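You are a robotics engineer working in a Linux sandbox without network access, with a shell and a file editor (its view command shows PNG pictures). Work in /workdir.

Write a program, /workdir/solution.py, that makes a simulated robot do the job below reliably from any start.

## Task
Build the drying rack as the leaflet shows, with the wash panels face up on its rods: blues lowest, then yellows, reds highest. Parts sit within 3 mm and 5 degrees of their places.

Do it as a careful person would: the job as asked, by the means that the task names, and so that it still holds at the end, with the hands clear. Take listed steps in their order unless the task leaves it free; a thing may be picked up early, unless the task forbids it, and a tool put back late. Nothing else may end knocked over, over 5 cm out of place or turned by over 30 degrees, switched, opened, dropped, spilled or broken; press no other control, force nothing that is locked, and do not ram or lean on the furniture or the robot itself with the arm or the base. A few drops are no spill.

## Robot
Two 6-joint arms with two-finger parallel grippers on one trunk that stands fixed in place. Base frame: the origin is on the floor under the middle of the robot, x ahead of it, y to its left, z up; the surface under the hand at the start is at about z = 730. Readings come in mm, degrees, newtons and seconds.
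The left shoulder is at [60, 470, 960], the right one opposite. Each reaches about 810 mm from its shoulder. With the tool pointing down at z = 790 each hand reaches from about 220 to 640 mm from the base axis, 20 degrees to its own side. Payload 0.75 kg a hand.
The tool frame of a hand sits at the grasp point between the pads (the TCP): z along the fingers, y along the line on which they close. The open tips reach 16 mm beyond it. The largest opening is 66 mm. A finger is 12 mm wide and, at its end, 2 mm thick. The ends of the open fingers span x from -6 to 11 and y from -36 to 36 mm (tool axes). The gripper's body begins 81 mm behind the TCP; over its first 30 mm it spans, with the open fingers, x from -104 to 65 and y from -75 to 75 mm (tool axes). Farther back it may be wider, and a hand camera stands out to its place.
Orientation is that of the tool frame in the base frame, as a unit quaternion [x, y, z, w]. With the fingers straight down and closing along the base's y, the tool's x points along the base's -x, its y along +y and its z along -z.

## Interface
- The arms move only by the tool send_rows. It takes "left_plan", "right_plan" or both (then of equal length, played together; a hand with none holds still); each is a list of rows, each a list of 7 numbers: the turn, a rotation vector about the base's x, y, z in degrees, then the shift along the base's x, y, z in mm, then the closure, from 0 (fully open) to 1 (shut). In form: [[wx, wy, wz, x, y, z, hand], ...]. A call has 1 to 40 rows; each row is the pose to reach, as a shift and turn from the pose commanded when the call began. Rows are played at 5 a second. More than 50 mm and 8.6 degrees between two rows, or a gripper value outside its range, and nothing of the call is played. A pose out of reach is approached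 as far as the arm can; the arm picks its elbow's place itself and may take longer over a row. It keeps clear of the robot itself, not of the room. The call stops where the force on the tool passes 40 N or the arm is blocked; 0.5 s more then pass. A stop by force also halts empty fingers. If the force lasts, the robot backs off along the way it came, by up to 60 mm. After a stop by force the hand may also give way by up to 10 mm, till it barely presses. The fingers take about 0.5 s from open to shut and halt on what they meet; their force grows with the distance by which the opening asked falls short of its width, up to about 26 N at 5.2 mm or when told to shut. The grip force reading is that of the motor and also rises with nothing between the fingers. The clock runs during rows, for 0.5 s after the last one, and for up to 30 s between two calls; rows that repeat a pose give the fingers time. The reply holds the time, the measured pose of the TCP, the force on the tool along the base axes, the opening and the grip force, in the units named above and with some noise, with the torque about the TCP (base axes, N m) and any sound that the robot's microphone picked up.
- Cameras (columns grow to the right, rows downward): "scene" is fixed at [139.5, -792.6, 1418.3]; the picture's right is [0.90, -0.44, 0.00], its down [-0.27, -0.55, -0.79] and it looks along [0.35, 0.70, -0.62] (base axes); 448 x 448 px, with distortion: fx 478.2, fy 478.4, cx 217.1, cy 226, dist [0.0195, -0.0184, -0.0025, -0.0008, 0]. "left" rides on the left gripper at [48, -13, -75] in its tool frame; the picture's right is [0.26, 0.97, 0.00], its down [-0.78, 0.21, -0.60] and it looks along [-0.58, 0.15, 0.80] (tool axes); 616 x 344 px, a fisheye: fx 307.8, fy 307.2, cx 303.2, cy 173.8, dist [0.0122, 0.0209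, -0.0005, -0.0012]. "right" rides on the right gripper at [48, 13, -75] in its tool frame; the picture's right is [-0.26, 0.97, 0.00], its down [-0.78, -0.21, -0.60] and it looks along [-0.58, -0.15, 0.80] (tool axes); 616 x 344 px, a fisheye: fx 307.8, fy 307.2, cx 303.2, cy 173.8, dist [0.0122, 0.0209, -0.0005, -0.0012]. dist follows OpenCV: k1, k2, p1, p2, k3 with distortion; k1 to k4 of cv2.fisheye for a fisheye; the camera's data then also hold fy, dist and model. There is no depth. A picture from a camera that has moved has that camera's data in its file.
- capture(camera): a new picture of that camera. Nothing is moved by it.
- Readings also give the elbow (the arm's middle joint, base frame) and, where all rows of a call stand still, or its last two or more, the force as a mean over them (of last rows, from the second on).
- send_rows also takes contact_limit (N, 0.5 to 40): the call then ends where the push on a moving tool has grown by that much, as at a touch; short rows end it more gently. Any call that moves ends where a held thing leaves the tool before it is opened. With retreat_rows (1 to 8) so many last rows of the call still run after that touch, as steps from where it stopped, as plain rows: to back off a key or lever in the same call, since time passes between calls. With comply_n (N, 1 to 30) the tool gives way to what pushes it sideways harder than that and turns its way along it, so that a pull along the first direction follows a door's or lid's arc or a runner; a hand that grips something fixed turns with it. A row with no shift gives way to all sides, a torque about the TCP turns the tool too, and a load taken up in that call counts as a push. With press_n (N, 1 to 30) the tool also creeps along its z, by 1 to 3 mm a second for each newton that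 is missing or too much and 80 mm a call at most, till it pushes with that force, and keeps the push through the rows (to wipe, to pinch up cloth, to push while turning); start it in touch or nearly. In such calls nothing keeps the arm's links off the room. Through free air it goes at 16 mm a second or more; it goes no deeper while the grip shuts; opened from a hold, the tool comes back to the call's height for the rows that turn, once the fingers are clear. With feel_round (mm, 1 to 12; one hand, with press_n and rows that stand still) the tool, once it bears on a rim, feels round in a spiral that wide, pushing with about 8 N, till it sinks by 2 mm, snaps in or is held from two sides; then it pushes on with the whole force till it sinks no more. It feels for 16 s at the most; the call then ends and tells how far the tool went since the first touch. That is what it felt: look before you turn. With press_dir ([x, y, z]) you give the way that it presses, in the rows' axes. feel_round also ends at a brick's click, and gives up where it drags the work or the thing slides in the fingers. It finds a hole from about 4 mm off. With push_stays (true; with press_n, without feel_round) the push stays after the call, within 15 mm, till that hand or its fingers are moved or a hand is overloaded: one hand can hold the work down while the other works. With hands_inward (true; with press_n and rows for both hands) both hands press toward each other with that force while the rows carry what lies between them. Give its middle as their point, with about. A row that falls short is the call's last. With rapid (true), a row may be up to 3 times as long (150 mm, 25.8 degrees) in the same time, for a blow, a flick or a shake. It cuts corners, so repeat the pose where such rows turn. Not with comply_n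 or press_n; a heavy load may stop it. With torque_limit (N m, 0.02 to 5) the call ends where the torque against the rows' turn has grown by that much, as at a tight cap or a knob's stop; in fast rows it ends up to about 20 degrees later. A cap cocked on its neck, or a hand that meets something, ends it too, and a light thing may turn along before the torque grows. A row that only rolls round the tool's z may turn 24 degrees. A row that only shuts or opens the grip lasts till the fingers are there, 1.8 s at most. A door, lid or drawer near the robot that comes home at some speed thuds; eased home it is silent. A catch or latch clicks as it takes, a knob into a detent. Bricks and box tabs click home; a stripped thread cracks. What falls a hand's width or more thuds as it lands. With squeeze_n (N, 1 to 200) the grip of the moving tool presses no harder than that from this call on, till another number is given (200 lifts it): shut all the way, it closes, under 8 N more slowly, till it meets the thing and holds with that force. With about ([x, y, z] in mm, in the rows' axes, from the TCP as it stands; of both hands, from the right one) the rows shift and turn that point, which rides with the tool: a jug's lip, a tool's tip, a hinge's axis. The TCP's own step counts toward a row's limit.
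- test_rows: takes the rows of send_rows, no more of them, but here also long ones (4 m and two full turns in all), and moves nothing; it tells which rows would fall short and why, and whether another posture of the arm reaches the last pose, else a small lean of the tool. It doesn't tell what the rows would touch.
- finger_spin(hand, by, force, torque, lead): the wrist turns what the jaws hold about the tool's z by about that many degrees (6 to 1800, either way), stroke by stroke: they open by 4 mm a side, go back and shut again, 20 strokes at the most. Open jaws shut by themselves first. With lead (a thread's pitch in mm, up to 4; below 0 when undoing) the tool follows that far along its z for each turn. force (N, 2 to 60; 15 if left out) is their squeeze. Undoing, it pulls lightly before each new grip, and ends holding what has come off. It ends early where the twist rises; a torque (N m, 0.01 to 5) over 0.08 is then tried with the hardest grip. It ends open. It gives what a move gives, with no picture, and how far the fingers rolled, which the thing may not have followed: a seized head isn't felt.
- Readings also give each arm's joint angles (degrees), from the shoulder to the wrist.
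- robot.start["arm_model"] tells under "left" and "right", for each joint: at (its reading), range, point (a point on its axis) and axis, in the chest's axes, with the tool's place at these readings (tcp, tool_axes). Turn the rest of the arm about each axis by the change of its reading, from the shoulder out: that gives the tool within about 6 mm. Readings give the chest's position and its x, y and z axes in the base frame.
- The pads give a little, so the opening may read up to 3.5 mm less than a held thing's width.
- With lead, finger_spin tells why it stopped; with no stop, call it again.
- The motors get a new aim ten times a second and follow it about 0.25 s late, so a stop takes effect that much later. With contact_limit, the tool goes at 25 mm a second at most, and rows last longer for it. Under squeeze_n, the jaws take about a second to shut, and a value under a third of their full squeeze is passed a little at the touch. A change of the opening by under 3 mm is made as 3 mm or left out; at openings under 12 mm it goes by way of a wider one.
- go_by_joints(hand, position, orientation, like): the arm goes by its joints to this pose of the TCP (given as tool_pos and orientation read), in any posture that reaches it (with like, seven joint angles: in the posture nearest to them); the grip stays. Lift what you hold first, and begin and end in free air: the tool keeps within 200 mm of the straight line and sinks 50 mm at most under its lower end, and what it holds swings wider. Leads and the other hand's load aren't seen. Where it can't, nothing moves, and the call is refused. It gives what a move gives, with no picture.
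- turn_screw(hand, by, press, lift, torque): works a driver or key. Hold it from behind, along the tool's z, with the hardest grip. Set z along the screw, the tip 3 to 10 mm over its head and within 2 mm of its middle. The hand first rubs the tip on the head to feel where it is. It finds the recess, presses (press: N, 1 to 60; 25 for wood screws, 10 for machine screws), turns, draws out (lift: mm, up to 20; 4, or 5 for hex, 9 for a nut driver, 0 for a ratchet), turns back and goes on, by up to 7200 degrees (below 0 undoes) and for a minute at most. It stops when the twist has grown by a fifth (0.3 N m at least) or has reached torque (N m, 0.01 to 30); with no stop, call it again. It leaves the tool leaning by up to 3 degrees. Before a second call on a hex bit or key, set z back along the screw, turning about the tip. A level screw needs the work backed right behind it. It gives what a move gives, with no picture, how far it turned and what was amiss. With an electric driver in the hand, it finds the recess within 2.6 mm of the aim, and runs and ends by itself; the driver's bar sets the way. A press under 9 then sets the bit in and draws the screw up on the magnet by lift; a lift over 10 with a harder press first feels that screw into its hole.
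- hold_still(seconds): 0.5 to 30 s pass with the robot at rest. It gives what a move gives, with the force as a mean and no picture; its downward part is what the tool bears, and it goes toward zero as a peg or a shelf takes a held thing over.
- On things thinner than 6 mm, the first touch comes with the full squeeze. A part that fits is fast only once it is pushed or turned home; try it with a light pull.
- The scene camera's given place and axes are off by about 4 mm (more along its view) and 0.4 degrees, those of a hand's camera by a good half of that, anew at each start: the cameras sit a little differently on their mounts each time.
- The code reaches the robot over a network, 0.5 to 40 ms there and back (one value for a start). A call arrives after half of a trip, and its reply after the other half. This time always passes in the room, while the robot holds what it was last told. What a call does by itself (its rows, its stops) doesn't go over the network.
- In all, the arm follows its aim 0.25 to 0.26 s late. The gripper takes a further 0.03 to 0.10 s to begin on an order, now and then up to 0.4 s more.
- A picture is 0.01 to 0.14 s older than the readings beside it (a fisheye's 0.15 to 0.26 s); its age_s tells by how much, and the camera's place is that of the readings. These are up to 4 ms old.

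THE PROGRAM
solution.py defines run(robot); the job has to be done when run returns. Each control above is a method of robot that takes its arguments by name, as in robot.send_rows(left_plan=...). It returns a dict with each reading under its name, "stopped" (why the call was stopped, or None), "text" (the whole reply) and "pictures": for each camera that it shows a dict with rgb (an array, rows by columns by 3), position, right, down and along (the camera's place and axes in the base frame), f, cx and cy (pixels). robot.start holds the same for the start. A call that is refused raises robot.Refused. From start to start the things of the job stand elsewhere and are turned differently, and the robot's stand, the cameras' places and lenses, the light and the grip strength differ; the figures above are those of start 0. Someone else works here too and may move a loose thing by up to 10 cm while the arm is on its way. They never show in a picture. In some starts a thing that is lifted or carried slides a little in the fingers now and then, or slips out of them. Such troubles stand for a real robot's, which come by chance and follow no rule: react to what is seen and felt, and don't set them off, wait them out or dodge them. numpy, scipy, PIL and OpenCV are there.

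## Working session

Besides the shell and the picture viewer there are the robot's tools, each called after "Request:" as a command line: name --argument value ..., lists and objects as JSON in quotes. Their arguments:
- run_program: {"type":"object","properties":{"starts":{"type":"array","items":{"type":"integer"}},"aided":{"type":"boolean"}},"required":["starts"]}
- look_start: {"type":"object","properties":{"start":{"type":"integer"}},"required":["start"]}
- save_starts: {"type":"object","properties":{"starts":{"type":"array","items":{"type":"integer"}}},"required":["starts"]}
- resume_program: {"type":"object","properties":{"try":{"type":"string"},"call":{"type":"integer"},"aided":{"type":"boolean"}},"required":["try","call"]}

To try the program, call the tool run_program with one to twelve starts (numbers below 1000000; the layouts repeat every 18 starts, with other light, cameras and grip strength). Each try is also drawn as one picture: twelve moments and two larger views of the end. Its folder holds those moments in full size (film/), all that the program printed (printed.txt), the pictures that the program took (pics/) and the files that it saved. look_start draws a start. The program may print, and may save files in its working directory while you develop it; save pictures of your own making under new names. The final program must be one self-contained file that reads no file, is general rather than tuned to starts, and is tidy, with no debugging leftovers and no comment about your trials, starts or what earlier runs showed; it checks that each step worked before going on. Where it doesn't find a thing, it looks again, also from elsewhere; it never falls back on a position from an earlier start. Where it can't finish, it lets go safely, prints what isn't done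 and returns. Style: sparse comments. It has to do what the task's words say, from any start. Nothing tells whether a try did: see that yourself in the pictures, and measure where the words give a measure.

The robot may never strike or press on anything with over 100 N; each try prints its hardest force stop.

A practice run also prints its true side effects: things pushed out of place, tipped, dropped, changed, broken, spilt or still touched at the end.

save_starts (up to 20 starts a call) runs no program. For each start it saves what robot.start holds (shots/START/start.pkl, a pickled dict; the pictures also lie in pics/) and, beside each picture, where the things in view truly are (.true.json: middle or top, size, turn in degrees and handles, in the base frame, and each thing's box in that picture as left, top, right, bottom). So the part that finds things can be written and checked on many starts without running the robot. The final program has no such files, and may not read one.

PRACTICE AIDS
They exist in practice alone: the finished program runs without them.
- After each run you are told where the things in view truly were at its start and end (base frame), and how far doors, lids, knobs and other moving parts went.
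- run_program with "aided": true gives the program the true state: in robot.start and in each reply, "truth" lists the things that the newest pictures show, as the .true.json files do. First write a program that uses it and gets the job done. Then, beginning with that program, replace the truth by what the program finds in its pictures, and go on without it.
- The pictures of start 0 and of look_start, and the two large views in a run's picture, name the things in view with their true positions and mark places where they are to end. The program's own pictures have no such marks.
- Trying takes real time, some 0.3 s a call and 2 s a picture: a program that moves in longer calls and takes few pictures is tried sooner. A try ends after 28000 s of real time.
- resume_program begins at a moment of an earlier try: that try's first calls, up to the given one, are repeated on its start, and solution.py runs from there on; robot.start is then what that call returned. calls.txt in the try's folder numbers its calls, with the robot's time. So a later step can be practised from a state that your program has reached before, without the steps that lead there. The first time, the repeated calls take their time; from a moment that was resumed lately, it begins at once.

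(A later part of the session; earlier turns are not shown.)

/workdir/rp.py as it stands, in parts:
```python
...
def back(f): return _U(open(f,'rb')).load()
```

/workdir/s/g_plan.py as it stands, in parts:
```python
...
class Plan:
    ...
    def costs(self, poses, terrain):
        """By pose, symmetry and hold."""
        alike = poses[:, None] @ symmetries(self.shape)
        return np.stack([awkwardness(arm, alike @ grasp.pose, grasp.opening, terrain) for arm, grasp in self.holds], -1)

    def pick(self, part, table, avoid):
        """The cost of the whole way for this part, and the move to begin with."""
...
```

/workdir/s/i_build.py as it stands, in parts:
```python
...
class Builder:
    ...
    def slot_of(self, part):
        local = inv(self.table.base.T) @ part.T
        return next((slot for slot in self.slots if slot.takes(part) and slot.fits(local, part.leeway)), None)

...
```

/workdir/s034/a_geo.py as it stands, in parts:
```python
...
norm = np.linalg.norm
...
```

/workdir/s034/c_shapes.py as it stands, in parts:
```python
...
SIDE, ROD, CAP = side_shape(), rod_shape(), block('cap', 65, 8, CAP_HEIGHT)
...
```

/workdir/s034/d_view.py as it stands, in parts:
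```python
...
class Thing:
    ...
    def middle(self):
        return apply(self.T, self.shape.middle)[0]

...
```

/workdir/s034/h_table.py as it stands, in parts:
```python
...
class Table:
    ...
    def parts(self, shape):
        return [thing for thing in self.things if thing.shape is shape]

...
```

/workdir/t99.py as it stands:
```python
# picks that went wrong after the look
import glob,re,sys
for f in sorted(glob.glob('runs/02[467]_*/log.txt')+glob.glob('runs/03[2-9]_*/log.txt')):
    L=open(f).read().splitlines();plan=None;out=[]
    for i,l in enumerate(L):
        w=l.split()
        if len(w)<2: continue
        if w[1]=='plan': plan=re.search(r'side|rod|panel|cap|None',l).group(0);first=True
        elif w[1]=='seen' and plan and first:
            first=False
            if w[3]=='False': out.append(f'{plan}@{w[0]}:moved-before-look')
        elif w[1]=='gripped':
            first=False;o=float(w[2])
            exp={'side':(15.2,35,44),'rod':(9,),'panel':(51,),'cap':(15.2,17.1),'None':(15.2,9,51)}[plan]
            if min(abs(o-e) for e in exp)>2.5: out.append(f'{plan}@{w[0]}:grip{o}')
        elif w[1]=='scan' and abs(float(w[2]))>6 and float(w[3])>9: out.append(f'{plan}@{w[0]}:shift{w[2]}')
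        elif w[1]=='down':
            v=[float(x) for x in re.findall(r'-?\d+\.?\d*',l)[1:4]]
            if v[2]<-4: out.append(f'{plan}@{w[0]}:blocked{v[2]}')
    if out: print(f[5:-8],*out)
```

Request:
run_program --starts '[111,112,113,114,115,116,117,119,121,122,123,124]'

```text
start 111: the program ran to its end; ended at 2080 s after 944 calls; force stops 0; side effects: none; picture: runs/034_start111/film.png
truly, at the start (base frame, mm): notched side middle [625.0, 120.0, 765.0], turned -90.0 degrees; rack rod middle [400.0, 240.0, 754.0], turned -90.0 degrees; ultramarine wash panel middle [464.0, -330.0, 753.0], turned -90.0 degrees; notched side middle [625.0, 168.0, 765.0], turned -90.0 degrees; rack rod middle [440.0, 240.0, 754.0], turned -90.0 degrees; phthalo blue wash panel middle [616.0, -245.0, 753.0], turned -90.0 degrees; notched side middle [625.0, 216.0, 765.0], turned -90.0 degrees; rack rod middle [480.0, 240.0, 754.0], turned -90.0 degrees; gamboge wash panel middle [464.0, -415.0, 753.0], turned -90.0 degrees; notched side middle [625.0, 264.0, 765.0], turned -90.0 degrees; rack rod middle [520.0, 240.0, 754.0], turned -90.0 degrees; lemon yellow wash panel middle [616.0, -330.0, 753.0], turned -90.0 degrees; notched side middle [625.0, 312.0, 765.0], turned -90.0 degrees; rack rod middle [400.0, -45.0, 754.0], turned -90.0 degrees; scarlet wash panel middle [616.0, -415.0, 753.0], turned -90.0 degrees; notched side middle [625.0, 360.0, 765.0], turned -90.0 degrees
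truly, at the end (base frame, mm): notched side middle [605.0, 45.0, 783.0], turned -90.0 degrees; rack rod middle [577.0, -45.0, 862.0], turned -90.0 degrees; ultramarine wash panel middle [604.0, -10.0, 797.0], turned -89.0 degrees; notched side middle [605.0, -135.0, 783.0], turned 90.0 degrees; rack rod middle [633.0, -44.0, 862.0], turned -90.0 degrees; phthalo blue wash panel middle [604.0, -81.0, 797.0], turned -90.0 degrees; notched side middle [605.0, 45.0, 819.0], turned -90.0 degrees; rack rod middle [577.0, -44.0, 826.0], turned -90.0 degrees; gamboge wash panel middle [605.0, -10.0, 833.0], turned -89.0 degrees; notched side middle [605.0, 45.0, 855.0], turned -90.0 degrees; rack rod middle [633.0, -44.0, 826.0], turned -90.0 degrees; lemon yellow wash panel middle [605.0, -81.0, 833.0], turned -90.0 degrees; notched side middle [605.0, -135.0, 855.0], turned 90.0 degrees; rack rod middle [576.0, -47.0, 790.0], turned -90.0 degrees; scarlet wash panel middle [605.0, -9.0, 869.0], turned -90.0 degrees; notched side middle [605.0, -135.0, 819.0], turned 90.0 degrees

start 112: the program ran to its end; ended at 2908 s after 1361 calls; force stops 0; side effects: none; picture: runs/034_start112/film.png
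truly, at the start (base frame, mm): notched side middle [625.0, 120.0, 765.0], turned -90.0 degrees; rack rod middle [400.0, 240.0, 754.0], turned -90.0 degrees; ultramarine wash panel middle [464.0, -330.0, 753.0], turned -90.0 degrees; notched side middle [625.0, 168.0, 765.0], turned -90.0 degrees; rack rod middle [440.0, 240.0, 754.0], turned -90.0 degrees; phthalo blue wash panel middle [616.0, -245.0, 753.0], turned -90.0 degrees; notched side middle [625.0, 216.0, 765.0], turned -90.0 degrees; rack rod middle [480.0, 240.0, 754.0], turned -90.0 degrees; gamboge wash panel middle [464.0, -415.0, 753.0], turned -90.0 degrees; notched side middle [625.0, 264.0, 765.0], turned -90.0 degrees; rack rod middle [520.0, 240.0, 754.0], turned -90.0 degrees; lemon yellow wash panel middle [616.0, -330.0, 753.0], turned -90.0 degrees; notched side middle [625.0, 312.0, 765.0], turned -90.0 degrees; rack rod middle [400.0, -45.0, 754.0], turned -90.0 degrees; scarlet wash panel middle [616.0, -415.0, 753.0], turned -90.0 degrees; notched side middle [625.0, 360.0, 765.0], turned -90.0 degrees
truly, at the end (base frame, mm): notched side middle [604.0, 45.0, 783.0], turned -90.0 degrees; rack rod middle [576.0, -45.0, 862.0], turned 90.0 degrees; ultramarine wash panel middle [603.0, -8.0, 797.0], turned -90.0 degrees; notched side middle [605.0, -135.0, 783.0], turned 90.0 degrees; rack rod middle [632.0, -44.0, 862.0], turned -89.0 degrees; phthalo blue wash panel middle [605.0, -80.0, 797.0], turned -90.0 degrees; notched side middle [604.0, 45.0, 819.0], turned -90.0 degrees; rack rod middle [576.0, -43.0, 826.0], turned -90.0 degrees; gamboge wash panel middle [604.0, -10.0, 833.0], turned -90.0 degrees; notched side middle [603.0, 45.0, 855.0], turned -90.0 degrees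; rack rod middle [632.0, -44.0, 826.0], turned -89.0 degrees; lemon yellow wash panel middle [604.0, -81.0, 833.0], turned -90.0 degrees; notched side middle [605.0, -135.0, 855.0], turned 90.0 degrees; rack rod middle [576.0, -46.0, 790.0], turned -90.0 degrees; scarlet wash panel middle [603.0, -10.0, 869.0], turned -90.0 degrees; notched side middle [605.0, -135.0, 819.0], turned 90.0 degrees

start 113: the program ran to its end; ended at 2008 s after 965 calls; force stops 0; side effects: none; picture: runs/034_start113/film.png
truly, at the start (base frame, mm): notched side middle [525.0, 120.0, 765.0], turned -90.0 degrees; rack rod middle [300.0, 240.0, 754.0], turned -90.0 degrees; ultramarine wash panel middle [364.0, -330.0, 753.0], turned -90.0 degrees; notched side middle [525.0, 168.0, 765.0], turned -90.0 degrees; rack rod middle [340.0, 240.0, 754.0], turned -90.0 degrees; phthalo blue wash panel middle [516.0, -245.0, 753.0], turned -90.0 degrees; notched side middle [525.0, 216.0, 765.0], turned -90.0 degrees; rack rod middle [380.0, 240.0, 754.0], turned -90.0 degrees; gamboge wash panel middle [364.0, -415.0, 753.0], turned -90.0 degrees; notched side middle [525.0, 264.0, 765.0], turned -90.0 degrees; rack rod middle [420.0, 240.0, 754.0], turned -90.0 degrees; lemon yellow wash panel middle [516.0, -330.0, 753.0], turned -90.0 degrees; notched side middle [525.0, 312.0, 765.0], turned -90.0 degrees; rack rod middle [300.0, -45.0, 754.0], turned -90.0 degrees; scarlet wash panel middle [516.0, -415.0, 753.0], turned -90.0 degrees; notched side middle [378.0, 384.0, 765.0], turned 99.0 degrees
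truly, at the end (base frame, mm): notched side middle [505.0, 45.0, 783.0], turned -90.0 degrees; rack rod middle [533.0, -43.0, 862.0], turned 90.0 degrees; ultramarine wash panel middle [505.0, -10.0, 797.0], turned -90.0 degrees; notched side middle [505.0, -135.0, 783.0], turned 90.0 degrees; rack rod middle [477.0, -45.0, 862.0], turned 90.0 degrees; phthalo blue wash panel middle [504.0, -81.0, 797.0], turned -90.0 degrees; notched side middle [505.0, 45.0, 819.0], turned -90.0 degrees; rack rod middle [477.0, -45.0, 826.0], turned -90.0 degrees; gamboge wash panel middle [506.0, -9.0, 833.0], turned -90.0 degrees; notched side middle [505.0, -135.0, 855.0], turned 90.0 degrees; rack rod middle [533.0, -45.0, 826.0], turned -90.0 degrees; lemon yellow wash panel middle [505.0, -81.0, 833.0], turned -90.0 degrees; notched side middle [505.0, 45.0, 855.0], turned -90.0 degrees; rack rod middle [478.0, -44.0, 790.0], turned -90.0 degrees; scarlet wash panel middle [506.0, -11.0, 869.0], turned -90.0 degrees; notched side middle [505.0, -135.0, 819.0], turned -90.0 degrees

start 114: the program ran to its end; ended at 1907 s after 912 calls; force stops 0; side effects: none; picture: runs/034_start114/film.png
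truly, at the start (base frame, mm): notched side middle [575.0, 170.0, 765.0], turned -90.0 degrees; rack rod middle [350.0, 290.0, 754.0], turned -90.0 degrees; ultramarine wash panel middle [414.0, -280.0, 753.0], turned -90.0 degrees; notched side middle [575.0, 218.0, 765.0], turned -90.0 degrees; rack rod middle [390.0, 290.0, 754.0], turned -90.0 degrees; phthalo blue wash panel middle [566.0, -195.0, 753.0], turned -90.0 degrees; notched side middle [575.0, 266.0, 765.0], turned -90.0 degrees; rack rod middle [430.0, 290.0, 754.0], turned -90.0 degrees; gamboge wash panel middle [414.0, -365.0, 753.0], turned -90.0 degrees; notched side middle [575.0, 314.0, 765.0], turned -90.0 degrees; rack rod middle [470.0, 290.0, 754.0], turned -90.0 degrees; lemon yellow wash panel middle [566.0, -280.0, 753.0], turned -90.0 degrees; notched side middle [575.0, 362.0, 765.0], turned -90.0 degrees; rack rod middle [350.0, 5.0, 754.0], turned -90.0 degrees; scarlet wash panel middle [566.0, -365.0, 753.0], turned -90.0 degrees; notched side middle [575.0, 410.0, 765.0], turned -90.0 degrees
truly, at the end (base frame, mm): notched side middle [555.0, 95.0, 783.0], turned -90.0 degrees; rack rod middle [583.0, 4.0, 862.0], turned 91.0 degrees; ultramarine wash panel middle [557.0, 41.0, 797.0], turned -90.0 degrees; notched side middle [555.0, -85.0, 783.0], turned 90.0 degrees; rack rod middle [527.0, 6.0, 862.0], turned -89.0 degrees; phthalo blue wash panel middle [555.0, -31.0, 797.0], turned -90.0 degrees; notched side middle [554.0, 95.0, 819.0], turned -90.0 degrees; rack rod middle [526.0, 5.0, 826.0], turned -90.0 degrees; gamboge wash panel middle [555.0, 41.0, 833.0], turned -90.0 degrees; notched side middle [554.0, 95.0, 855.0], turned -90.0 degrees; rack rod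 middle [583.0, 5.0, 826.0], turned -90.0 degrees; lemon yellow wash panel middle [554.0, -32.0, 833.0], turned -90.0 degrees; notched side middle [556.0, -85.0, 855.0], turned 90.0 degrees; rack rod middle [527.0, 4.0, 790.0], turned -90.0 degrees; scarlet wash panel middle [555.0, 40.0, 869.0], turned -91.0 degrees; notched side middle [556.0, -85.0, 819.0], turned 90.0 degrees

start 115: the program ran to its end; ended at 1611 s after 793 calls; force stops 0; side effects: none; picture: runs/034_start115/film.png
truly, at the start (base frame, mm): notched side middle [475.0, 220.0, 765.0], turned -90.0 degrees; rack rod middle [249.0, 340.0, 754.0], turned -90.0 degrees; ultramarine wash panel middle [314.0, -230.0, 753.0], turned -90.0 degrees; notched side middle [475.0, 268.0, 765.0], turned -90.0 degrees; rack rod middle [289.0, 340.0, 754.0], turned -90.0 degrees; phthalo blue wash panel middle [466.0, -145.0, 753.0], turned -90.0 degrees; notched side middle [475.0, 316.0, 765.0], turned -90.0 degrees; rack rod middle [329.0, 340.0, 754.0], turned -90.0 degrees; gamboge wash panel middle [314.0, -315.0, 753.0], turned -90.0 degrees; notched side middle [530.0, 368.0, 765.0], turned -97.0 degrees; rack rod middle [369.0, 340.0, 754.0], turned -90.0 degrees; lemon yellow wash panel middle [466.0, -230.0, 753.0], turned -90.0 degrees; notched side middle [475.0, 412.0, 765.0], turned -90.0 degrees; rack rod middle [250.0, 55.0, 754.0], turned -90.0 degrees; scarlet wash panel middle [466.0, -315.0, 753.0], turned -90.0 degrees; notched side middle [475.0, 460.0, 765.0], turned -90.0 degrees
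truly, at the end (base frame, mm): notched side middle [455.0, 145.0, 783.0], turned -90.0 degrees; rack rod middle [427.0, 56.0, 862.0], turned -90.0 degrees; ultramarine wash panel middle [454.0, 92.0, 797.0], turned -89.0 degrees; notched side middle [455.0, -34.0, 783.0], turned 90.0 degrees; rack rod middle [427.0, 56.0, 826.0], turned -90.0 degrees; phthalo blue wash panel middle [456.0, 19.0, 797.0], turned -90.0 degrees; notched side middle [455.0, 145.0, 819.0], turned -90.0 degrees; rack rod middle [428.0, 56.0, 790.0], turned -90.0 degrees; gamboge wash panel middle [456.0, 90.0, 833.0], turned -90.0 degrees; notched side middle [455.0, 145.0, 855.0], turned -90.0 degrees; rack rod middle [482.0, 55.0, 826.0], turned -90.0 degrees; lemon yellow wash panel middle [454.0, 20.0, 833.0], turned -90.0 degrees; notched side middle [455.0, -34.0, 855.0], turned 90.0 degrees; rack rod middle [482.0, 55.0, 862.0], turned -90.0 degrees; scarlet wash panel middle [455.0, 92.0, 869.0], turned -90.0 degrees; notched side middle [455.0, -34.0, 819.0], turned 90.0 degrees

start 116: the program ran to its end; ended at 1873 s after 878 calls; force stops 0; side effects: none; picture: runs/034_start116/film.png
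truly, at the start (base frame, mm): notched side middle [575.0, 170.0, 765.0], turned -90.0 degrees; rack rod middle [349.0, 290.0, 754.0], turned -90.0 degrees; ultramarine wash panel middle [414.0, -280.0, 753.0], turned -90.0 degrees; notched side middle [575.0, 218.0, 765.0], turned -90.0 degrees; rack rod middle [389.0, 290.0, 754.0], turned -90.0 degrees; phthalo blue wash panel middle [566.0, -195.0, 753.0], turned -90.0 degrees; notched side middle [575.0, 266.0, 765.0], turned -90.0 degrees; rack rod middle [429.0, 290.0, 754.0], turned -90.0 degrees; gamboge wash panel middle [414.0, -365.0, 753.0], turned -90.0 degrees; notched side middle [611.0, 334.0, 765.0], turned 81.0 degrees; rack rod middle [469.0, 290.0, 754.0], turned -90.0 degrees; lemon yellow wash panel middle [566.0, -280.0, 753.0], turned -90.0 degrees; notched side middle [572.0, 470.0, 738.0], turned -86.0 degrees; rack rod middle [350.0, 5.0, 754.0], turned -90.0 degrees; scarlet wash panel middle [566.0, -365.0, 753.0], turned -90.0 degrees; notched side middle [575.0, 410.0, 765.0], turned -90.0 degrees
truly, at the end (base frame, mm): notched side middle [555.0, 95.0, 783.0], turned -90.0 degrees; rack rod middle [584.0, 6.0, 826.0], turned 90.0 degrees; ultramarine wash panel middle [555.0, 43.0, 797.0], turned -90.0 degrees; notched side middle [556.0, -85.0, 783.0], turned 90.0 degrees; rack rod middle [584.0, 6.0, 862.0], turned 90.0 degrees; phthalo blue wash panel middle [555.0, -31.0, 797.0], turned -90.0 degrees; notched side middle [556.0, 95.0, 819.0], turned -90.0 degrees; rack rod middle [528.0, 5.0, 862.0], turned -90.0 degrees; gamboge wash panel middle [556.0, 40.0, 833.0], turned -90.0 degrees; notched side middle [556.0, 95.0, 855.0], turned 90.0 degrees; rack rod middle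 [527.0, 6.0, 826.0], turned -90.0 degrees; lemon yellow wash panel middle [556.0, -31.0, 833.0], turned -90.0 degrees; notched side middle [556.0, -85.0, 855.0], turned -90.0 degrees; rack rod middle [527.0, 4.0, 790.0], turned -90.0 degrees; scarlet wash panel middle [556.0, 41.0, 869.0], turned -90.0 degrees; notched side middle [556.0, -85.0, 819.0], turned 90.0 degrees

start 117: the program ran to its end; ended at 1850 s after 912 calls; force stops 0; side effects: none; picture: runs/034_start117/film.png
truly, at the start (base frame, mm): notched side middle [475.0, 120.0, 765.0], turned -90.0 degrees; rack rod middle [250.0, 240.0, 754.0], turned -90.0 degrees; ultramarine wash panel middle [314.0, -330.0, 753.0], turned -90.0 degrees; notched side middle [475.0, 168.0, 765.0], turned -90.0 degrees; rack rod middle [290.0, 240.0, 754.0], turned -90.0 degrees; phthalo blue wash panel middle [466.0, -245.0, 753.0], turned -90.0 degrees; notched side middle [475.0, 216.0, 765.0], turned -90.0 degrees; rack rod middle [330.0, 240.0, 754.0], turned -90.0 degrees; gamboge wash panel middle [314.0, -415.0, 753.0], turned -90.0 degrees; notched side middle [475.0, 264.0, 765.0], turned -90.0 degrees; rack rod middle [370.0, 240.0, 754.0], turned -90.0 degrees; lemon yellow wash panel middle [466.0, -330.0, 753.0], turned -90.0 degrees; notched side middle [475.0, 312.0, 765.0], turned -90.0 degrees; rack rod middle [250.0, -45.0, 754.0], turned -90.0 degrees; scarlet wash panel middle [466.0, -415.0, 753.0], turned -90.0 degrees; notched side middle [468.0, 383.0, 765.0], turned 65.0 degrees
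truly, at the end (base frame, mm): notched side middle [455.0, 45.0, 783.0], turned -90.0 degrees; rack rod middle [427.0, -46.0, 862.0], turned -90.0 degrees; ultramarine wash panel middle [455.0, -9.0, 797.0], turned -90.0 degrees; notched side middle [455.0, -135.0, 783.0], turned 90.0 degrees; rack rod middle [483.0, -44.0, 862.0], turned 90.0 degrees; phthalo blue wash panel middle [454.0, -82.0, 797.0], turned -90.0 degrees; notched side middle [455.0, -134.0, 819.0], turned 90.0 degrees; rack rod middle [426.0, -46.0, 826.0], turned -90.0 degrees; gamboge wash panel middle [456.0, -10.0, 833.0], turned -90.0 degrees; notched side middle [455.0, -134.0, 855.0], turned 90.0 degrees; rack rod middle [483.0, -46.0, 826.0], turned -90.0 degrees; lemon yellow wash panel middle [456.0, -82.0, 833.0], turned -90.0 degrees; notched side middle [455.0, 46.0, 855.0], turned -90.0 degrees; rack rod middle [426.0, -44.0, 790.0], turned -90.0 degrees; scarlet wash panel middle [455.0, -10.0, 869.0], turned -90.0 degrees; notched side middle [455.0, 45.0, 819.0], turned 90.0 degrees

start 119: the program ran to its end; ended at 1837 s after 856 calls; force stops 0; side effects: none; picture: runs/034_start119/film.png
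truly, at the start (base frame, mm): notched side middle [525.0, 170.0, 765.0], turned -90.0 degrees; rack rod middle [300.0, 290.0, 754.0], turned -90.0 degrees; ultramarine wash panel middle [364.0, -280.0, 753.0], turned -90.0 degrees; notched side middle [525.0, 218.0, 765.0], turned -90.0 degrees; rack rod middle [340.0, 290.0, 754.0], turned -90.0 degrees; phthalo blue wash panel middle [516.0, -195.0, 753.0], turned -90.0 degrees; notched side middle [525.0, 266.0, 765.0], turned -90.0 degrees; rack rod middle [380.0, 290.0, 754.0], turned -90.0 degrees; gamboge wash panel middle [364.0, -365.0, 753.0], turned -90.0 degrees; notched side middle [525.0, 314.0, 765.0], turned -90.0 degrees; rack rod middle [420.0, 290.0, 754.0], turned -90.0 degrees; lemon yellow wash panel middle [516.0, -280.0, 753.0], turned -90.0 degrees; notched side middle [525.0, 362.0, 765.0], turned -90.0 degrees; rack rod middle [300.0, 5.0, 754.0], turned -90.0 degrees; scarlet wash panel middle [516.0, -365.0, 753.0], turned -90.0 degrees; notched side middle [527.0, 433.0, 765.0], turned -130.0 degrees
truly, at the end (base frame, mm): notched side middle [505.0, 95.0, 783.0], turned -90.0 degrees; rack rod middle [477.0, 5.0, 862.0], turned -90.0 degrees; ultramarine wash panel middle [505.0, 40.0, 797.0], turned -90.0 degrees; notched side middle [505.0, -85.0, 783.0], turned 90.0 degrees; rack rod middle [532.0, 4.0, 862.0], turned -90.0 degrees; phthalo blue wash panel middle [505.0, -31.0, 797.0], turned -90.0 degrees; notched side middle [504.0, -86.0, 819.0], turned 90.0 degrees; rack rod middle [476.0, 3.0, 826.0], turned -90.0 degrees; gamboge wash panel middle [504.0, 40.0, 833.0], turned -90.0 degrees; notched side middle [504.0, -86.0, 855.0], turned 90.0 degrees; rack rod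 middle [532.0, 5.0, 826.0], turned -90.0 degrees; lemon yellow wash panel middle [505.0, -31.0, 833.0], turned -90.0 degrees; notched side middle [505.0, 95.0, 855.0], turned -90.0 degrees; rack rod middle [477.0, 4.0, 790.0], turned -90.0 degrees; scarlet wash panel middle [505.0, 40.0, 869.0], turned -90.0 degrees; notched side middle [504.0, 95.0, 819.0], turned -90.0 degrees

start 121: the program ran to its end; ended at 1749 s after 811 calls; force stops 0; side effects: none; picture: runs/034_start121/film.png
truly, at the start (base frame, mm): notched side middle [525.0, 170.0, 765.0], turned -90.0 degrees; rack rod middle [299.0, 290.0, 754.0], turned -90.0 degrees; ultramarine wash panel middle [364.0, -280.0, 753.0], turned -90.0 degrees; notched side middle [525.0, 218.0, 765.0], turned -90.0 degrees; rack rod middle [339.0, 290.0, 754.0], turned -90.0 degrees; phthalo blue wash panel middle [516.0, -195.0, 753.0], turned -90.0 degrees; notched side middle [525.0, 266.0, 765.0], turned -90.0 degrees; rack rod middle [379.0, 290.0, 754.0], turned -90.0 degrees; gamboge wash panel middle [364.0, -365.0, 753.0], turned -90.0 degrees; notched side middle [505.0, 327.0, 765.0], turned 91.0 degrees; rack rod middle [419.0, 290.0, 754.0], turned -90.0 degrees; lemon yellow wash panel middle [516.0, -280.0, 753.0], turned -90.0 degrees; notched side middle [523.0, 475.0, 738.0], turned 179.0 degrees; rack rod middle [300.0, 5.0, 754.0], turned -90.0 degrees; scarlet wash panel middle [516.0, -365.0, 753.0], turned -90.0 degrees; notched side middle [525.0, 410.0, 765.0], turned -90.0 degrees
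truly, at the end (base frame, mm): notched side middle [505.0, 95.0, 783.0], turned -90.0 degrees; rack rod middle [476.0, 5.0, 862.0], turned -90.0 degrees; ultramarine wash panel middle [506.0, 40.0, 797.0], turned -90.0 degrees; notched side middle [505.0, -85.0, 783.0], turned 90.0 degrees; rack rod middle [532.0, 6.0, 862.0], turned -90.0 degrees; phthalo blue wash panel middle [506.0, -31.0, 797.0], turned -90.0 degrees; notched side middle [504.0, 96.0, 819.0], turned -90.0 degrees; rack rod middle [476.0, 6.0, 826.0], turned -90.0 degrees; gamboge wash panel middle [504.0, 40.0, 833.0], turned -90.0 degrees; notched side middle [504.0, 95.0, 855.0], turned 90.0 degrees; rack rod middle [532.0, 5.0, 826.0], turned -90.0 degrees; lemon yellow wash panel middle [507.0, -30.0, 833.0], turned -90.0 degrees; notched side middle [505.0, -85.0, 855.0], turned 90.0 degrees; rack rod middle [477.0, 5.0, 790.0], turned -90.0 degrees; scarlet wash panel middle [504.0, 41.0, 869.0], turned -90.0 degrees; notched side middle [505.0, -85.0, 819.0], turned 90.0 degrees

start 122: the program ran to its end; ended at 1886 s after 881 calls; force stops 0; side effects: none; picture: runs/034_start122/film.png
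truly, at the start (base frame, mm): notched side middle [575.0, 220.0, 765.0], turned -90.0 degrees; rack rod middle [349.0, 340.0, 754.0], turned -90.0 degrees; ultramarine wash panel middle [414.0, -230.0, 753.0], turned -90.0 degrees; notched side middle [575.0, 268.0, 765.0], turned -90.0 degrees; rack rod middle [389.0, 340.0, 754.0], turned -90.0 degrees; phthalo blue wash panel middle [566.0, -145.0, 753.0], turned -90.0 degrees; notched side middle [575.0, 316.0, 765.0], turned -90.0 degrees; rack rod middle [429.0, 340.0, 754.0], turned -90.0 degrees; gamboge wash panel middle [414.0, -315.0, 753.0], turned -90.0 degrees; notched side middle [575.0, 364.0, 765.0], turned -90.0 degrees; rack rod middle [469.0, 340.0, 754.0], turned -90.0 degrees; lemon yellow wash panel middle [566.0, -230.0, 753.0], turned -90.0 degrees; notched side middle [510.0, 520.0, 738.0], turned 89.0 degrees; rack rod middle [350.0, 55.0, 754.0], turned -90.0 degrees; scarlet wash panel middle [566.0, -315.0, 753.0], turned -90.0 degrees; notched side middle [575.0, 460.0, 765.0], turned -90.0 degrees
truly, at the end (base frame, mm): notched side middle [555.0, 145.0, 783.0], turned -90.0 degrees; rack rod middle [582.0, 55.0, 862.0], turned 90.0 degrees; ultramarine wash panel middle [555.0, 90.0, 797.0], turned -90.0 degrees; notched side middle [555.0, -35.0, 783.0], turned 90.0 degrees; rack rod middle [526.0, 55.0, 862.0], turned -90.0 degrees; phthalo blue wash panel middle [557.0, 20.0, 797.0], turned -90.0 degrees; notched side middle [554.0, -34.0, 819.0], turned 90.0 degrees; rack rod middle [527.0, 55.0, 826.0], turned -90.0 degrees; gamboge wash panel middle [555.0, 91.0, 833.0], turned -91.0 degrees; notched side middle [554.0, 145.0, 855.0], turned -90.0 degrees; rack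 rod middle [582.0, 55.0, 826.0], turned -90.0 degrees; lemon yellow wash panel middle [556.0, 19.0, 833.0], turned -90.0 degrees; notched side middle [554.0, -34.0, 855.0], turned 90.0 degrees; rack rod middle [527.0, 54.0, 790.0], turned -90.0 degrees; scarlet wash panel middle [555.0, 90.0, 869.0], turned -90.0 degrees; notched side middle [555.0, 145.0, 819.0], turned -90.0 degrees

start 123: the program ran to its end; ended at 2202 s after 1022 calls; force stops 0; side effects: none; picture: runs/034_start123/film.png
truly, at the start (base frame, mm): notched side middle [575.0, 220.0, 765.0], turned -90.0 degrees; rack rod middle [350.0, 340.0, 754.0], turned -90.0 degrees; ultramarine wash panel middle [414.0, -230.0, 753.0], turned -90.0 degrees; notched side middle [575.0, 268.0, 765.0], turned -90.0 degrees; rack rod middle [390.0, 340.0, 754.0], turned -90.0 degrees; phthalo blue wash panel middle [566.0, -145.0, 753.0], turned -90.0 degrees; notched side middle [575.0, 316.0, 765.0], turned -90.0 degrees; rack rod middle [430.0, 340.0, 754.0], turned -90.0 degrees; gamboge wash panel middle [414.0, -315.0, 753.0], turned -90.0 degrees; notched side middle [575.0, 364.0, 765.0], turned -90.0 degrees; rack rod middle [470.0, 340.0, 754.0], turned -90.0 degrees; lemon yellow wash panel middle [566.0, -230.0, 753.0], turned -90.0 degrees; notched side middle [575.0, 412.0, 765.0], turned -90.0 degrees; rack rod middle [350.0, 55.0, 754.0], turned -90.0 degrees; scarlet wash panel middle [566.0, -315.0, 753.0], turned -90.0 degrees; notched side middle [575.0, 460.0, 765.0], turned -90.0 degrees
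truly, at the end (base frame, mm): notched side middle [555.0, 145.0, 783.0], turned -90.0 degrees; rack rod middle [582.0, 55.0, 862.0], turned 90.0 degrees; ultramarine wash panel middle [555.0, 90.0, 797.0], turned -89.0 degrees; notched side middle [555.0, -35.0, 783.0], turned 90.0 degrees; rack rod middle [527.0, 55.0, 862.0], turned -90.0 degrees; phthalo blue wash panel middle [556.0, 18.0, 797.0], turned -91.0 degrees; notched side middle [555.0, 145.0, 819.0], turned -90.0 degrees; rack rod middle [526.0, 55.0, 826.0], turned -90.0 degrees; gamboge wash panel middle [556.0, 91.0, 833.0], turned -90.0 degrees; notched side middle [555.0, -35.0, 855.0], turned 90.0 degrees; rack rod middle [582.0, 54.0, 826.0], turned -90.0 degrees; lemon yellow wash panel middle [556.0, 18.0, 833.0], turned -90.0 degrees; notched side middle [555.0, 145.0, 855.0], turned -90.0 degrees; rack rod middle [526.0, 53.0, 790.0], turned -90.0 degrees; scarlet wash panel middle [556.0, 90.0, 869.0], turned -90.0 degrees; notched side middle [555.0, -35.0, 819.0], turned 90.0 degrees

start 124: the program ran to its end; ended at 1934 s after 872 calls; force stops 0; side effects: none; picture: runs/034_start124/film.png
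truly, at the start (base frame, mm): notched side middle [625.0, 120.0, 765.0], turned -90.0 degrees; rack rod middle [400.0, 240.0, 754.0], turned -90.0 degrees; ultramarine wash panel middle [464.0, -330.0, 753.0], turned -90.0 degrees; notched side middle [625.0, 168.0, 765.0], turned -90.0 degrees; rack rod middle [440.0, 240.0, 754.0], turned -90.0 degrees; phthalo blue wash panel middle [616.0, -245.0, 753.0], turned -90.0 degrees; notched side middle [633.0, 214.0, 765.0], turned 86.0 degrees; rack rod middle [480.0, 240.0, 754.0], turned -90.0 degrees; gamboge wash panel middle [464.0, -415.0, 753.0], turned -90.0 degrees; notched side middle [625.0, 264.0, 765.0], turned -90.0 degrees; rack rod middle [520.0, 240.0, 754.0], turned -90.0 degrees; lemon yellow wash panel middle [616.0, -330.0, 753.0], turned -90.0 degrees; notched side middle [625.0, 312.0, 765.0], turned -90.0 degrees; rack rod middle [400.0, -45.0, 754.0], turned -90.0 degrees; scarlet wash panel middle [616.0, -415.0, 753.0], turned -90.0 degrees; notched side middle [625.0, 360.0, 765.0], turned -90.0 degrees
truly, at the end (base frame, mm): notched side middle [605.0, 45.0, 783.0], turned -90.0 degrees; rack rod middle [577.0, -45.0, 862.0], turned -89.0 degrees; ultramarine wash panel middle [604.0, -9.0, 797.0], turned -89.0 degrees; notched side middle [605.0, -135.0, 783.0], turned 90.0 degrees; rack rod middle [633.0, -45.0, 862.0], turned -89.0 degrees; phthalo blue wash panel middle [605.0, -81.0, 797.0], turned -90.0 degrees; notched side middle [606.0, -135.0, 819.0], turned -90.0 degrees; rack rod middle [577.0, -45.0, 826.0], turned -90.0 degrees; gamboge wash panel middle [604.0, -10.0, 833.0], turned -90.0 degrees; notched side middle [604.0, 45.0, 819.0], turned -90.0 degrees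; rack rod middle [633.0, -46.0, 826.0], turned -90.0 degrees; lemon yellow wash panel middle [605.0, -81.0, 833.0], turned -90.0 degrees; notched side middle [604.0, 45.0, 855.0], turned -90.0 degrees; rack rod middle [578.0, -46.0, 790.0], turned -90.0 degrees; scarlet wash panel middle [605.0, -9.0, 869.0], turned -90.0 degrees; notched side middle [606.0, -135.0, 855.0], turned 90.0 degrees
```

```bash
cd /workdir; python sm.py 034 | sed -E 's/ [lrfn][SRPC][<>]-?[0-9.]+,-?[0-9.]+( |$)/ /g; s/ [lrfn][SRPC][<>]-?[0-9.]+,-?[0-9.]+( |$)/ /g' | cut -c1-260; grep -h ' between ' runs/034_*/log.txt | awk '{print $3,$4}' | sort | uniq -c; grep ' between .* False' runs/034_*/log.txt | sed 's/runs.034_start//; s/.log.txt//' | cut -c1-120 | head -40; python t99.py | grep ^034 | cut -c1-200
```

```text
start111 rS<* lP>-0.4,-0.2 rS<* fR<* DROP@399 search@402 lP>* rS<* fR<* lP>* DROP@789 search@792 rC>1.0,-0.7 
start112 rS<* rS<* rS<* rS<* rS<* lP>-0.8,0.5 lS<1.1,-0.1x2 X<* rS<* fR<* push3.5>1.0 push2.0>1.5 lP>* DROP@970 search@973 rS<* fR<* lP>* DROP@1240 search@1243 
start113 rS<* lP>-0.1,-0.0 rS<* lP>* DROP@537 search@540 rS<* DROP@716 search@719 DROP@739 search@742 push2.3>1.3 
start114 rS<* push-1.7>-0.0 lP>* rS<* lP>* rS<* push-1.7>1.0 lP>* rC>0.9,-0.4x3 
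start115 nR<0.1,0.5 lP>* rS<0.7,-0.2 lP>* rS<0.2,-0.1x2 lP>* rC>0.2,0.2 
start116 rS<* lP>* rS<* push-2.0>-2.0 push-2.0>0.7 lP>* lS<1.5,0.4x2 rS<* push2.0>0.8 lC<2.1,0.3 
start117 rS<* lP>0.0,0.2 rS<* lP>* rS<* lP>-0.3,0.1 rC>0.3,0.7x2 
start119 rS<* lP>0.5,-0.6 rS<* lP>* DROP@430 search@433 DROP@508 search@511 rS<* lP>0.5,-0.7 
start121 rS<* lP>0.8,-0.4 rS<* lP>* rS<* rS<* push-2.2>0.5 lC<-0.7,0.3 
start122 rS<* lP>* rS<* lP>* rS<* push-2.2>-0.5 lP>* rC>-0.1,0.5x2 
start123 rS<* lP>* push2.5>2.5 push2.5>-0.7 rS<* lP>* rS<* lP>* rC>-0.4,-0.0 
start124 rS<* push-1.8>-0.5 lS<0.9,0.6 rS<* fR<* fR>-0.0,-1.2x2 lP>* rS<* fR<* lP>* rC>2.8,-0.6 push-2.2>-0.2 
     27 cap True
    108 panel True
     81 rod True
    121 side True
034_start111 panel@233:blocked-4.5
034_start112 panel@522:moved-before-look
034_start114 panel@742:blocked-4.4
034_start121 side@516:blocked-6.7
034_start122 panel@235:blocked-6.7 panel@461:blocked-4.2
034_start123 side@113:blocked-4.4
034_start124 panel@480:blocked-5.0
```

```bash
cd /workdir && grep -E ' plan | to | placed|amiss|search|caged|SLID' runs/034_start112/log.txt | awk '$1<=640' | cut -c1-135 | awk '!($2=="to" && p=="to"){print} {p=$2}' | head -70
```

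```text
50 plan the left side, 18 mm up 13.5 True left from [624.2 120.6 760. ] grasp [-46.4   0.   35.    0.  -32.    0. ] 38.0
61   to True 3.6 [605.2  44.6 759.5]
75   caged [ 1.5  0.8  0.2 -0.1  0.3 -0.6] [85.3 82.4] [66. 72.]
80   placed [ 1.1 -0.2 -0.1  0.  -0.1  0.5]
80 plan the right side, 18 mm up 30.0 False left from [624.2 168.6 760. ] grasp [ -2.8   0.   34.6   0.  -42.    0. ] 26.0
90   to False 33.2 [638.5 153.3 742. ]
104   placed [629.7 153.  760. ]
104 plan the right side, 18 mm up 29.1 False left from [629.7 153.  760. ] grasp [ -2.8   0.   34.6   0.  -42.    0. ] 26.0
114   to False 33.2 [628.6 105.6 742. ]
128   placed [630.  105.3 760.1]
128 plan the right side, 18 mm up 29.4 False left from [630.  105.3 760.1] grasp [ -2.8   0.   34.6   0.  -42.    0. ] 26.0
138   to False 33.2 [638.5 153.3 742. ]
156   placed [628.5 105.1 760.1]
156 plan the right side, 18 mm up 26.4 False left from [628.5 105.1 760.1] grasp [ -2.8   0.   34.6   0.  -42.    0. ] 38.0
165   to False 30.4 [628.5 153.3 742. ]
179   placed [629. 153. 760.]
179 plan the right side, 18 mm up 29.1 False left from [629. 153. 760.] grasp [ -2.8   0.   34.6   0.  -42.    0. ] 26.0
195   to False 33.2 [628.6 105.6 742. ]
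206 plan the right side, 18 mm up 30.0 False left from [630.5 152.3 760. ] grasp [ 11.2   0.   34.6   0.  -42.    0. ] 26.0
221   to False 20.6 [508.7 -25.9 742. ]
237   placed [507.5 -25.6 760.2]
237 plan the right side, 18 mm up 9.0 True right from [507.5 -25.6 760.2] grasp [-14.    0.   35.1   0.  -22.    0. ] 38.0
248   to True 1.8 [ 604.  -132.1  759.6]
270   caged [-0.2 -1.1  0.7 -0.9  0.3 -0.9] [54.2 68.4] [81. 55.]
275   placed [ 0.7 -0.1  0.   0.1 -0.1 -0. ]
275 plan the far rod, 48 mm up 11.5 True right from [438.4 -44.7 753.5] grasp [-26.    0.   10.4   0.  -22.    0. ] 28.0
285   to True 4.6 [633.8 -43.9 789.6]
299   placed [-0.1  0.5 -0.  -0.   0.  -0. ]
299 plan the near rod, 48 mm up 8.2 True right from [398.6 -44.7 753.4] grasp [  0.9   0.   10.4   0.  -12.    0. ] 28.0
311   to True 3.1 [578.1 -44.  789.6]
327   placed [-0.1 -1.  -0.   0.   0.  -0. ]
327 plan the left ultramarine panel, 52 mm up 24.9 True right from [ 463.9 -329.3  753.5] grasp [-53.5   0.   10.9   0.  -42.    0. ] 6
337   to True 6.0 [603.9  -8.5 794.6]
367   placed [-0.8  0.5  0.2  0.1  0.  -0.3]
367 plan the right phthalo panel, 52 mm up 11.6 True right from [ 615.9 -244.2  753.5] grasp [ -2.8   0.   11.6   0.  -32.    0. ] 66.0
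381   to True 5.0 [604.1 -79.  794.6]
411   placed [ 1.9 -0.4  0.5  0.1 -0.2  0.4]
411 plan the left side, 54 mm up 13.8 True left from [624.3 216.8 760. ] grasp [-46.4   0.   35.    0.  -32.    0. ] 38.0
420   to True 4.1 [605.1  43.8 795.6]
428   SLID
428   to True 4.1 [604.9  44.8 795.6]
439 plan the left side, 54 mm up 14.4 True left from [627.9 216.3 760. ] grasp [ -2.8   0.   34.6   0.  -42.    0. ] 38.0
449   to True 5.6 [604.7  45.2 795.6]
479   caged [-0.   0.5 -0.2 -0.4  0.1 -0.8] [78.9 89.7] [55. 37.]
490   placed [ 1.1 -0.1 -0.3 -0.1  0.1 -0.2]
490 plan None 13.4 False left from [604.9  45.8 813.8] grasp [-16.8   0.   34.6   0.  -42.    0. ] 38.0
503   to False 4.2 [618.5 177.2 742. ]
519   placed [620.2 177.  760. ]
519 plan the right phthalo panel, 52 mm up 13.3 True right from [606.5 -80.8 796.4] grasp [ -4.5   0.   10.9   0.  -42.    0. ] 66.0
537   to True 4.7 [604.5 -79.2 794.8]
559   placed [ 0.2  0.3  0.3  0.2  0.  -0.3]
559 plan the left side, 54 mm up 12.9 True left from [620.2 177.  760. ] grasp [-16.8   0.   34.6   0.  -42.    0. ] 38.0
568   to True 5.1 [604.1  44.9 795.8]
586   caged [-0.3  0.4  0.1 -0.9  0.1 -0.5] [77.6 80.4] [74. 49.]
591   placed [ 0.7  0.5 -0.2 -0.1  0.1 -0.1]
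591 plan the right side, 54 mm up 18.5 False left from [624.1 360.8 760. ] grasp [-12.6   0.   35.    0.  -12.    0. ] 38.0
600   to False 12.9 [418.7 -38.  742. ]
614   placed [419.5 -37.9 760. ]
614 plan the right side, 54 mm up 7.7 True right from [419.5 -37.9 760. ] grasp [-14.    0.   35.1   0.  -22.    0. ] 38.0
627   to True 2.1 [ 603.7 -133.5  795.9]
```

```bash
cd /workdir && export OMP_NUM_THREADS=1 && cat t82.py | head -30; (SRC=s034 timeout 250 python t82.py 034_start112 80 2>&1 | tail -1) & (cd /workdir; SRC=s034 timeout 250 python t82.py 034_start112 90 2>&1 | tail -1); wait; ls st | grep 034
```

```text
# [PATCH=p028.txt] t82.py RUN_start call [views] : replay up to a call and keep the builder
exec(open('rp.py').read())
if os.environ.get('PATCH'): exec(open(os.environ['PATCH']).read())
B=replay(sys.argv[1],int(sys.argv[2]))
for a in B.arms: a.__dict__.pop('load_base',0)
keep((B,VIEWS[-int(sys.argv[3]) if len(sys.argv)>3 else -6:]),f'st/{sys.argv[1]}_{sys.argv[2]}.pkl')
ended Done()
ended Done()
034_start112_80.pkl
034_start112_90.pkl
```

```bash
cd /workdir && export OMP_NUM_THREADS=1 && cat > t101.py <<'E'
exec(open('rp.py').read())
B,V=back('st/034_start112_80.pkl');tb=B.table
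slot=B.slots[1];parts=[p for p in tb.parts(SIDE) if not B.slot_of(p)]
plan=B.plan(parts,slot,True,parts[0].T)
p=min(parts,key=lambda p:norm(p.middle[:2]-[624,168]));cost,m=plan.pick(p,tb,[]);h=plan.holds.index((m.arm,m.grasp))
puts=plan.costs(plan.places,plan.terrain).min(1)[:,h];tot=puts+plan.remaining
print(cost,len(plan.places),'feasible for hold',np.isfinite(puts).sum())
for k in np.argsort(tot)[:8]: print(k,plan.places[k][:3,3],plan.places[k][:3,0],'%.1f %.1f'%(puts[k],plan.remaining[k]))
best=plan.places[tot.argmin()]
B,V=back('st/034_start112_90.pkl');tb=B.table;m=B.move
plan=B.plan([m.part],B.slots[1],True,m.origin[1]);print(len(plan.places),'nearest to the planned berth',norm((plan.places-best).reshape(-1,16)*([50,50,50,1]*4),axis=1).min())
h=[i for i,(a,g) in enumerate(plan.holds) if a is m.arm and np.allclose(g.pose,m.grasp.pose) and g.opening==m.grasp.opening][0]
puts=plan.costs(plan.places,plan.terrain).min(1)[:,h];tot=puts+plan.remaining
for k in np.argsort(tot)[:5]: print(k,plan.places[k][:3,3],plan.places[k][:3,0],'%.1f %.1f'%(puts[k],plan.remaining[k]))
E
python t101.py
```

```text
29.97926964397597 405 feasible for hold 40
278 [508.7 -37.9 742. ] [-0.  1. -0.] 6.1 14.1
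184 [628.6 105.6 742. ] [-1.   0.3 -0. ] 3.7 29.4
298 [588.7 -25.8 759.6] [-0.7  0.7 -0. ] 6.2 27.1
79 [588.6 105.5 742. ] [1. 0. 0.] 3.8 29.5
140 [618.6 105.6 742. ] [-1.   0.3 -0. ] 3.7 30.4
244 [628.5 117.5 742. ] [-1.   0.3 -0. ] 4.2 29.9
305 [608.5 117.5 742. ] [1. 0. 0.] 4.3 30.0
120 [598.5 117.5 742. ] [1. 0. 0.] 3.8 30.5
457 nearest to the planned berth 9.999999999999993
277 [638.5 153.3 742. ] [1. 0. 0.] 3.4 29.8
258 [628.5 153.3 742. ] [1. 0. 0.] 3.5 29.8
134 [618.5 153.3 742. ] [1. 0. 0.] 3.5 29.9
291 [638.5 129.5 742. ] [-1.   0.3 -0. ] 3.5 30.0
225 [628.6 105.6 742. ] [-1.   0.3 -0. ] 3.7 29.8
```

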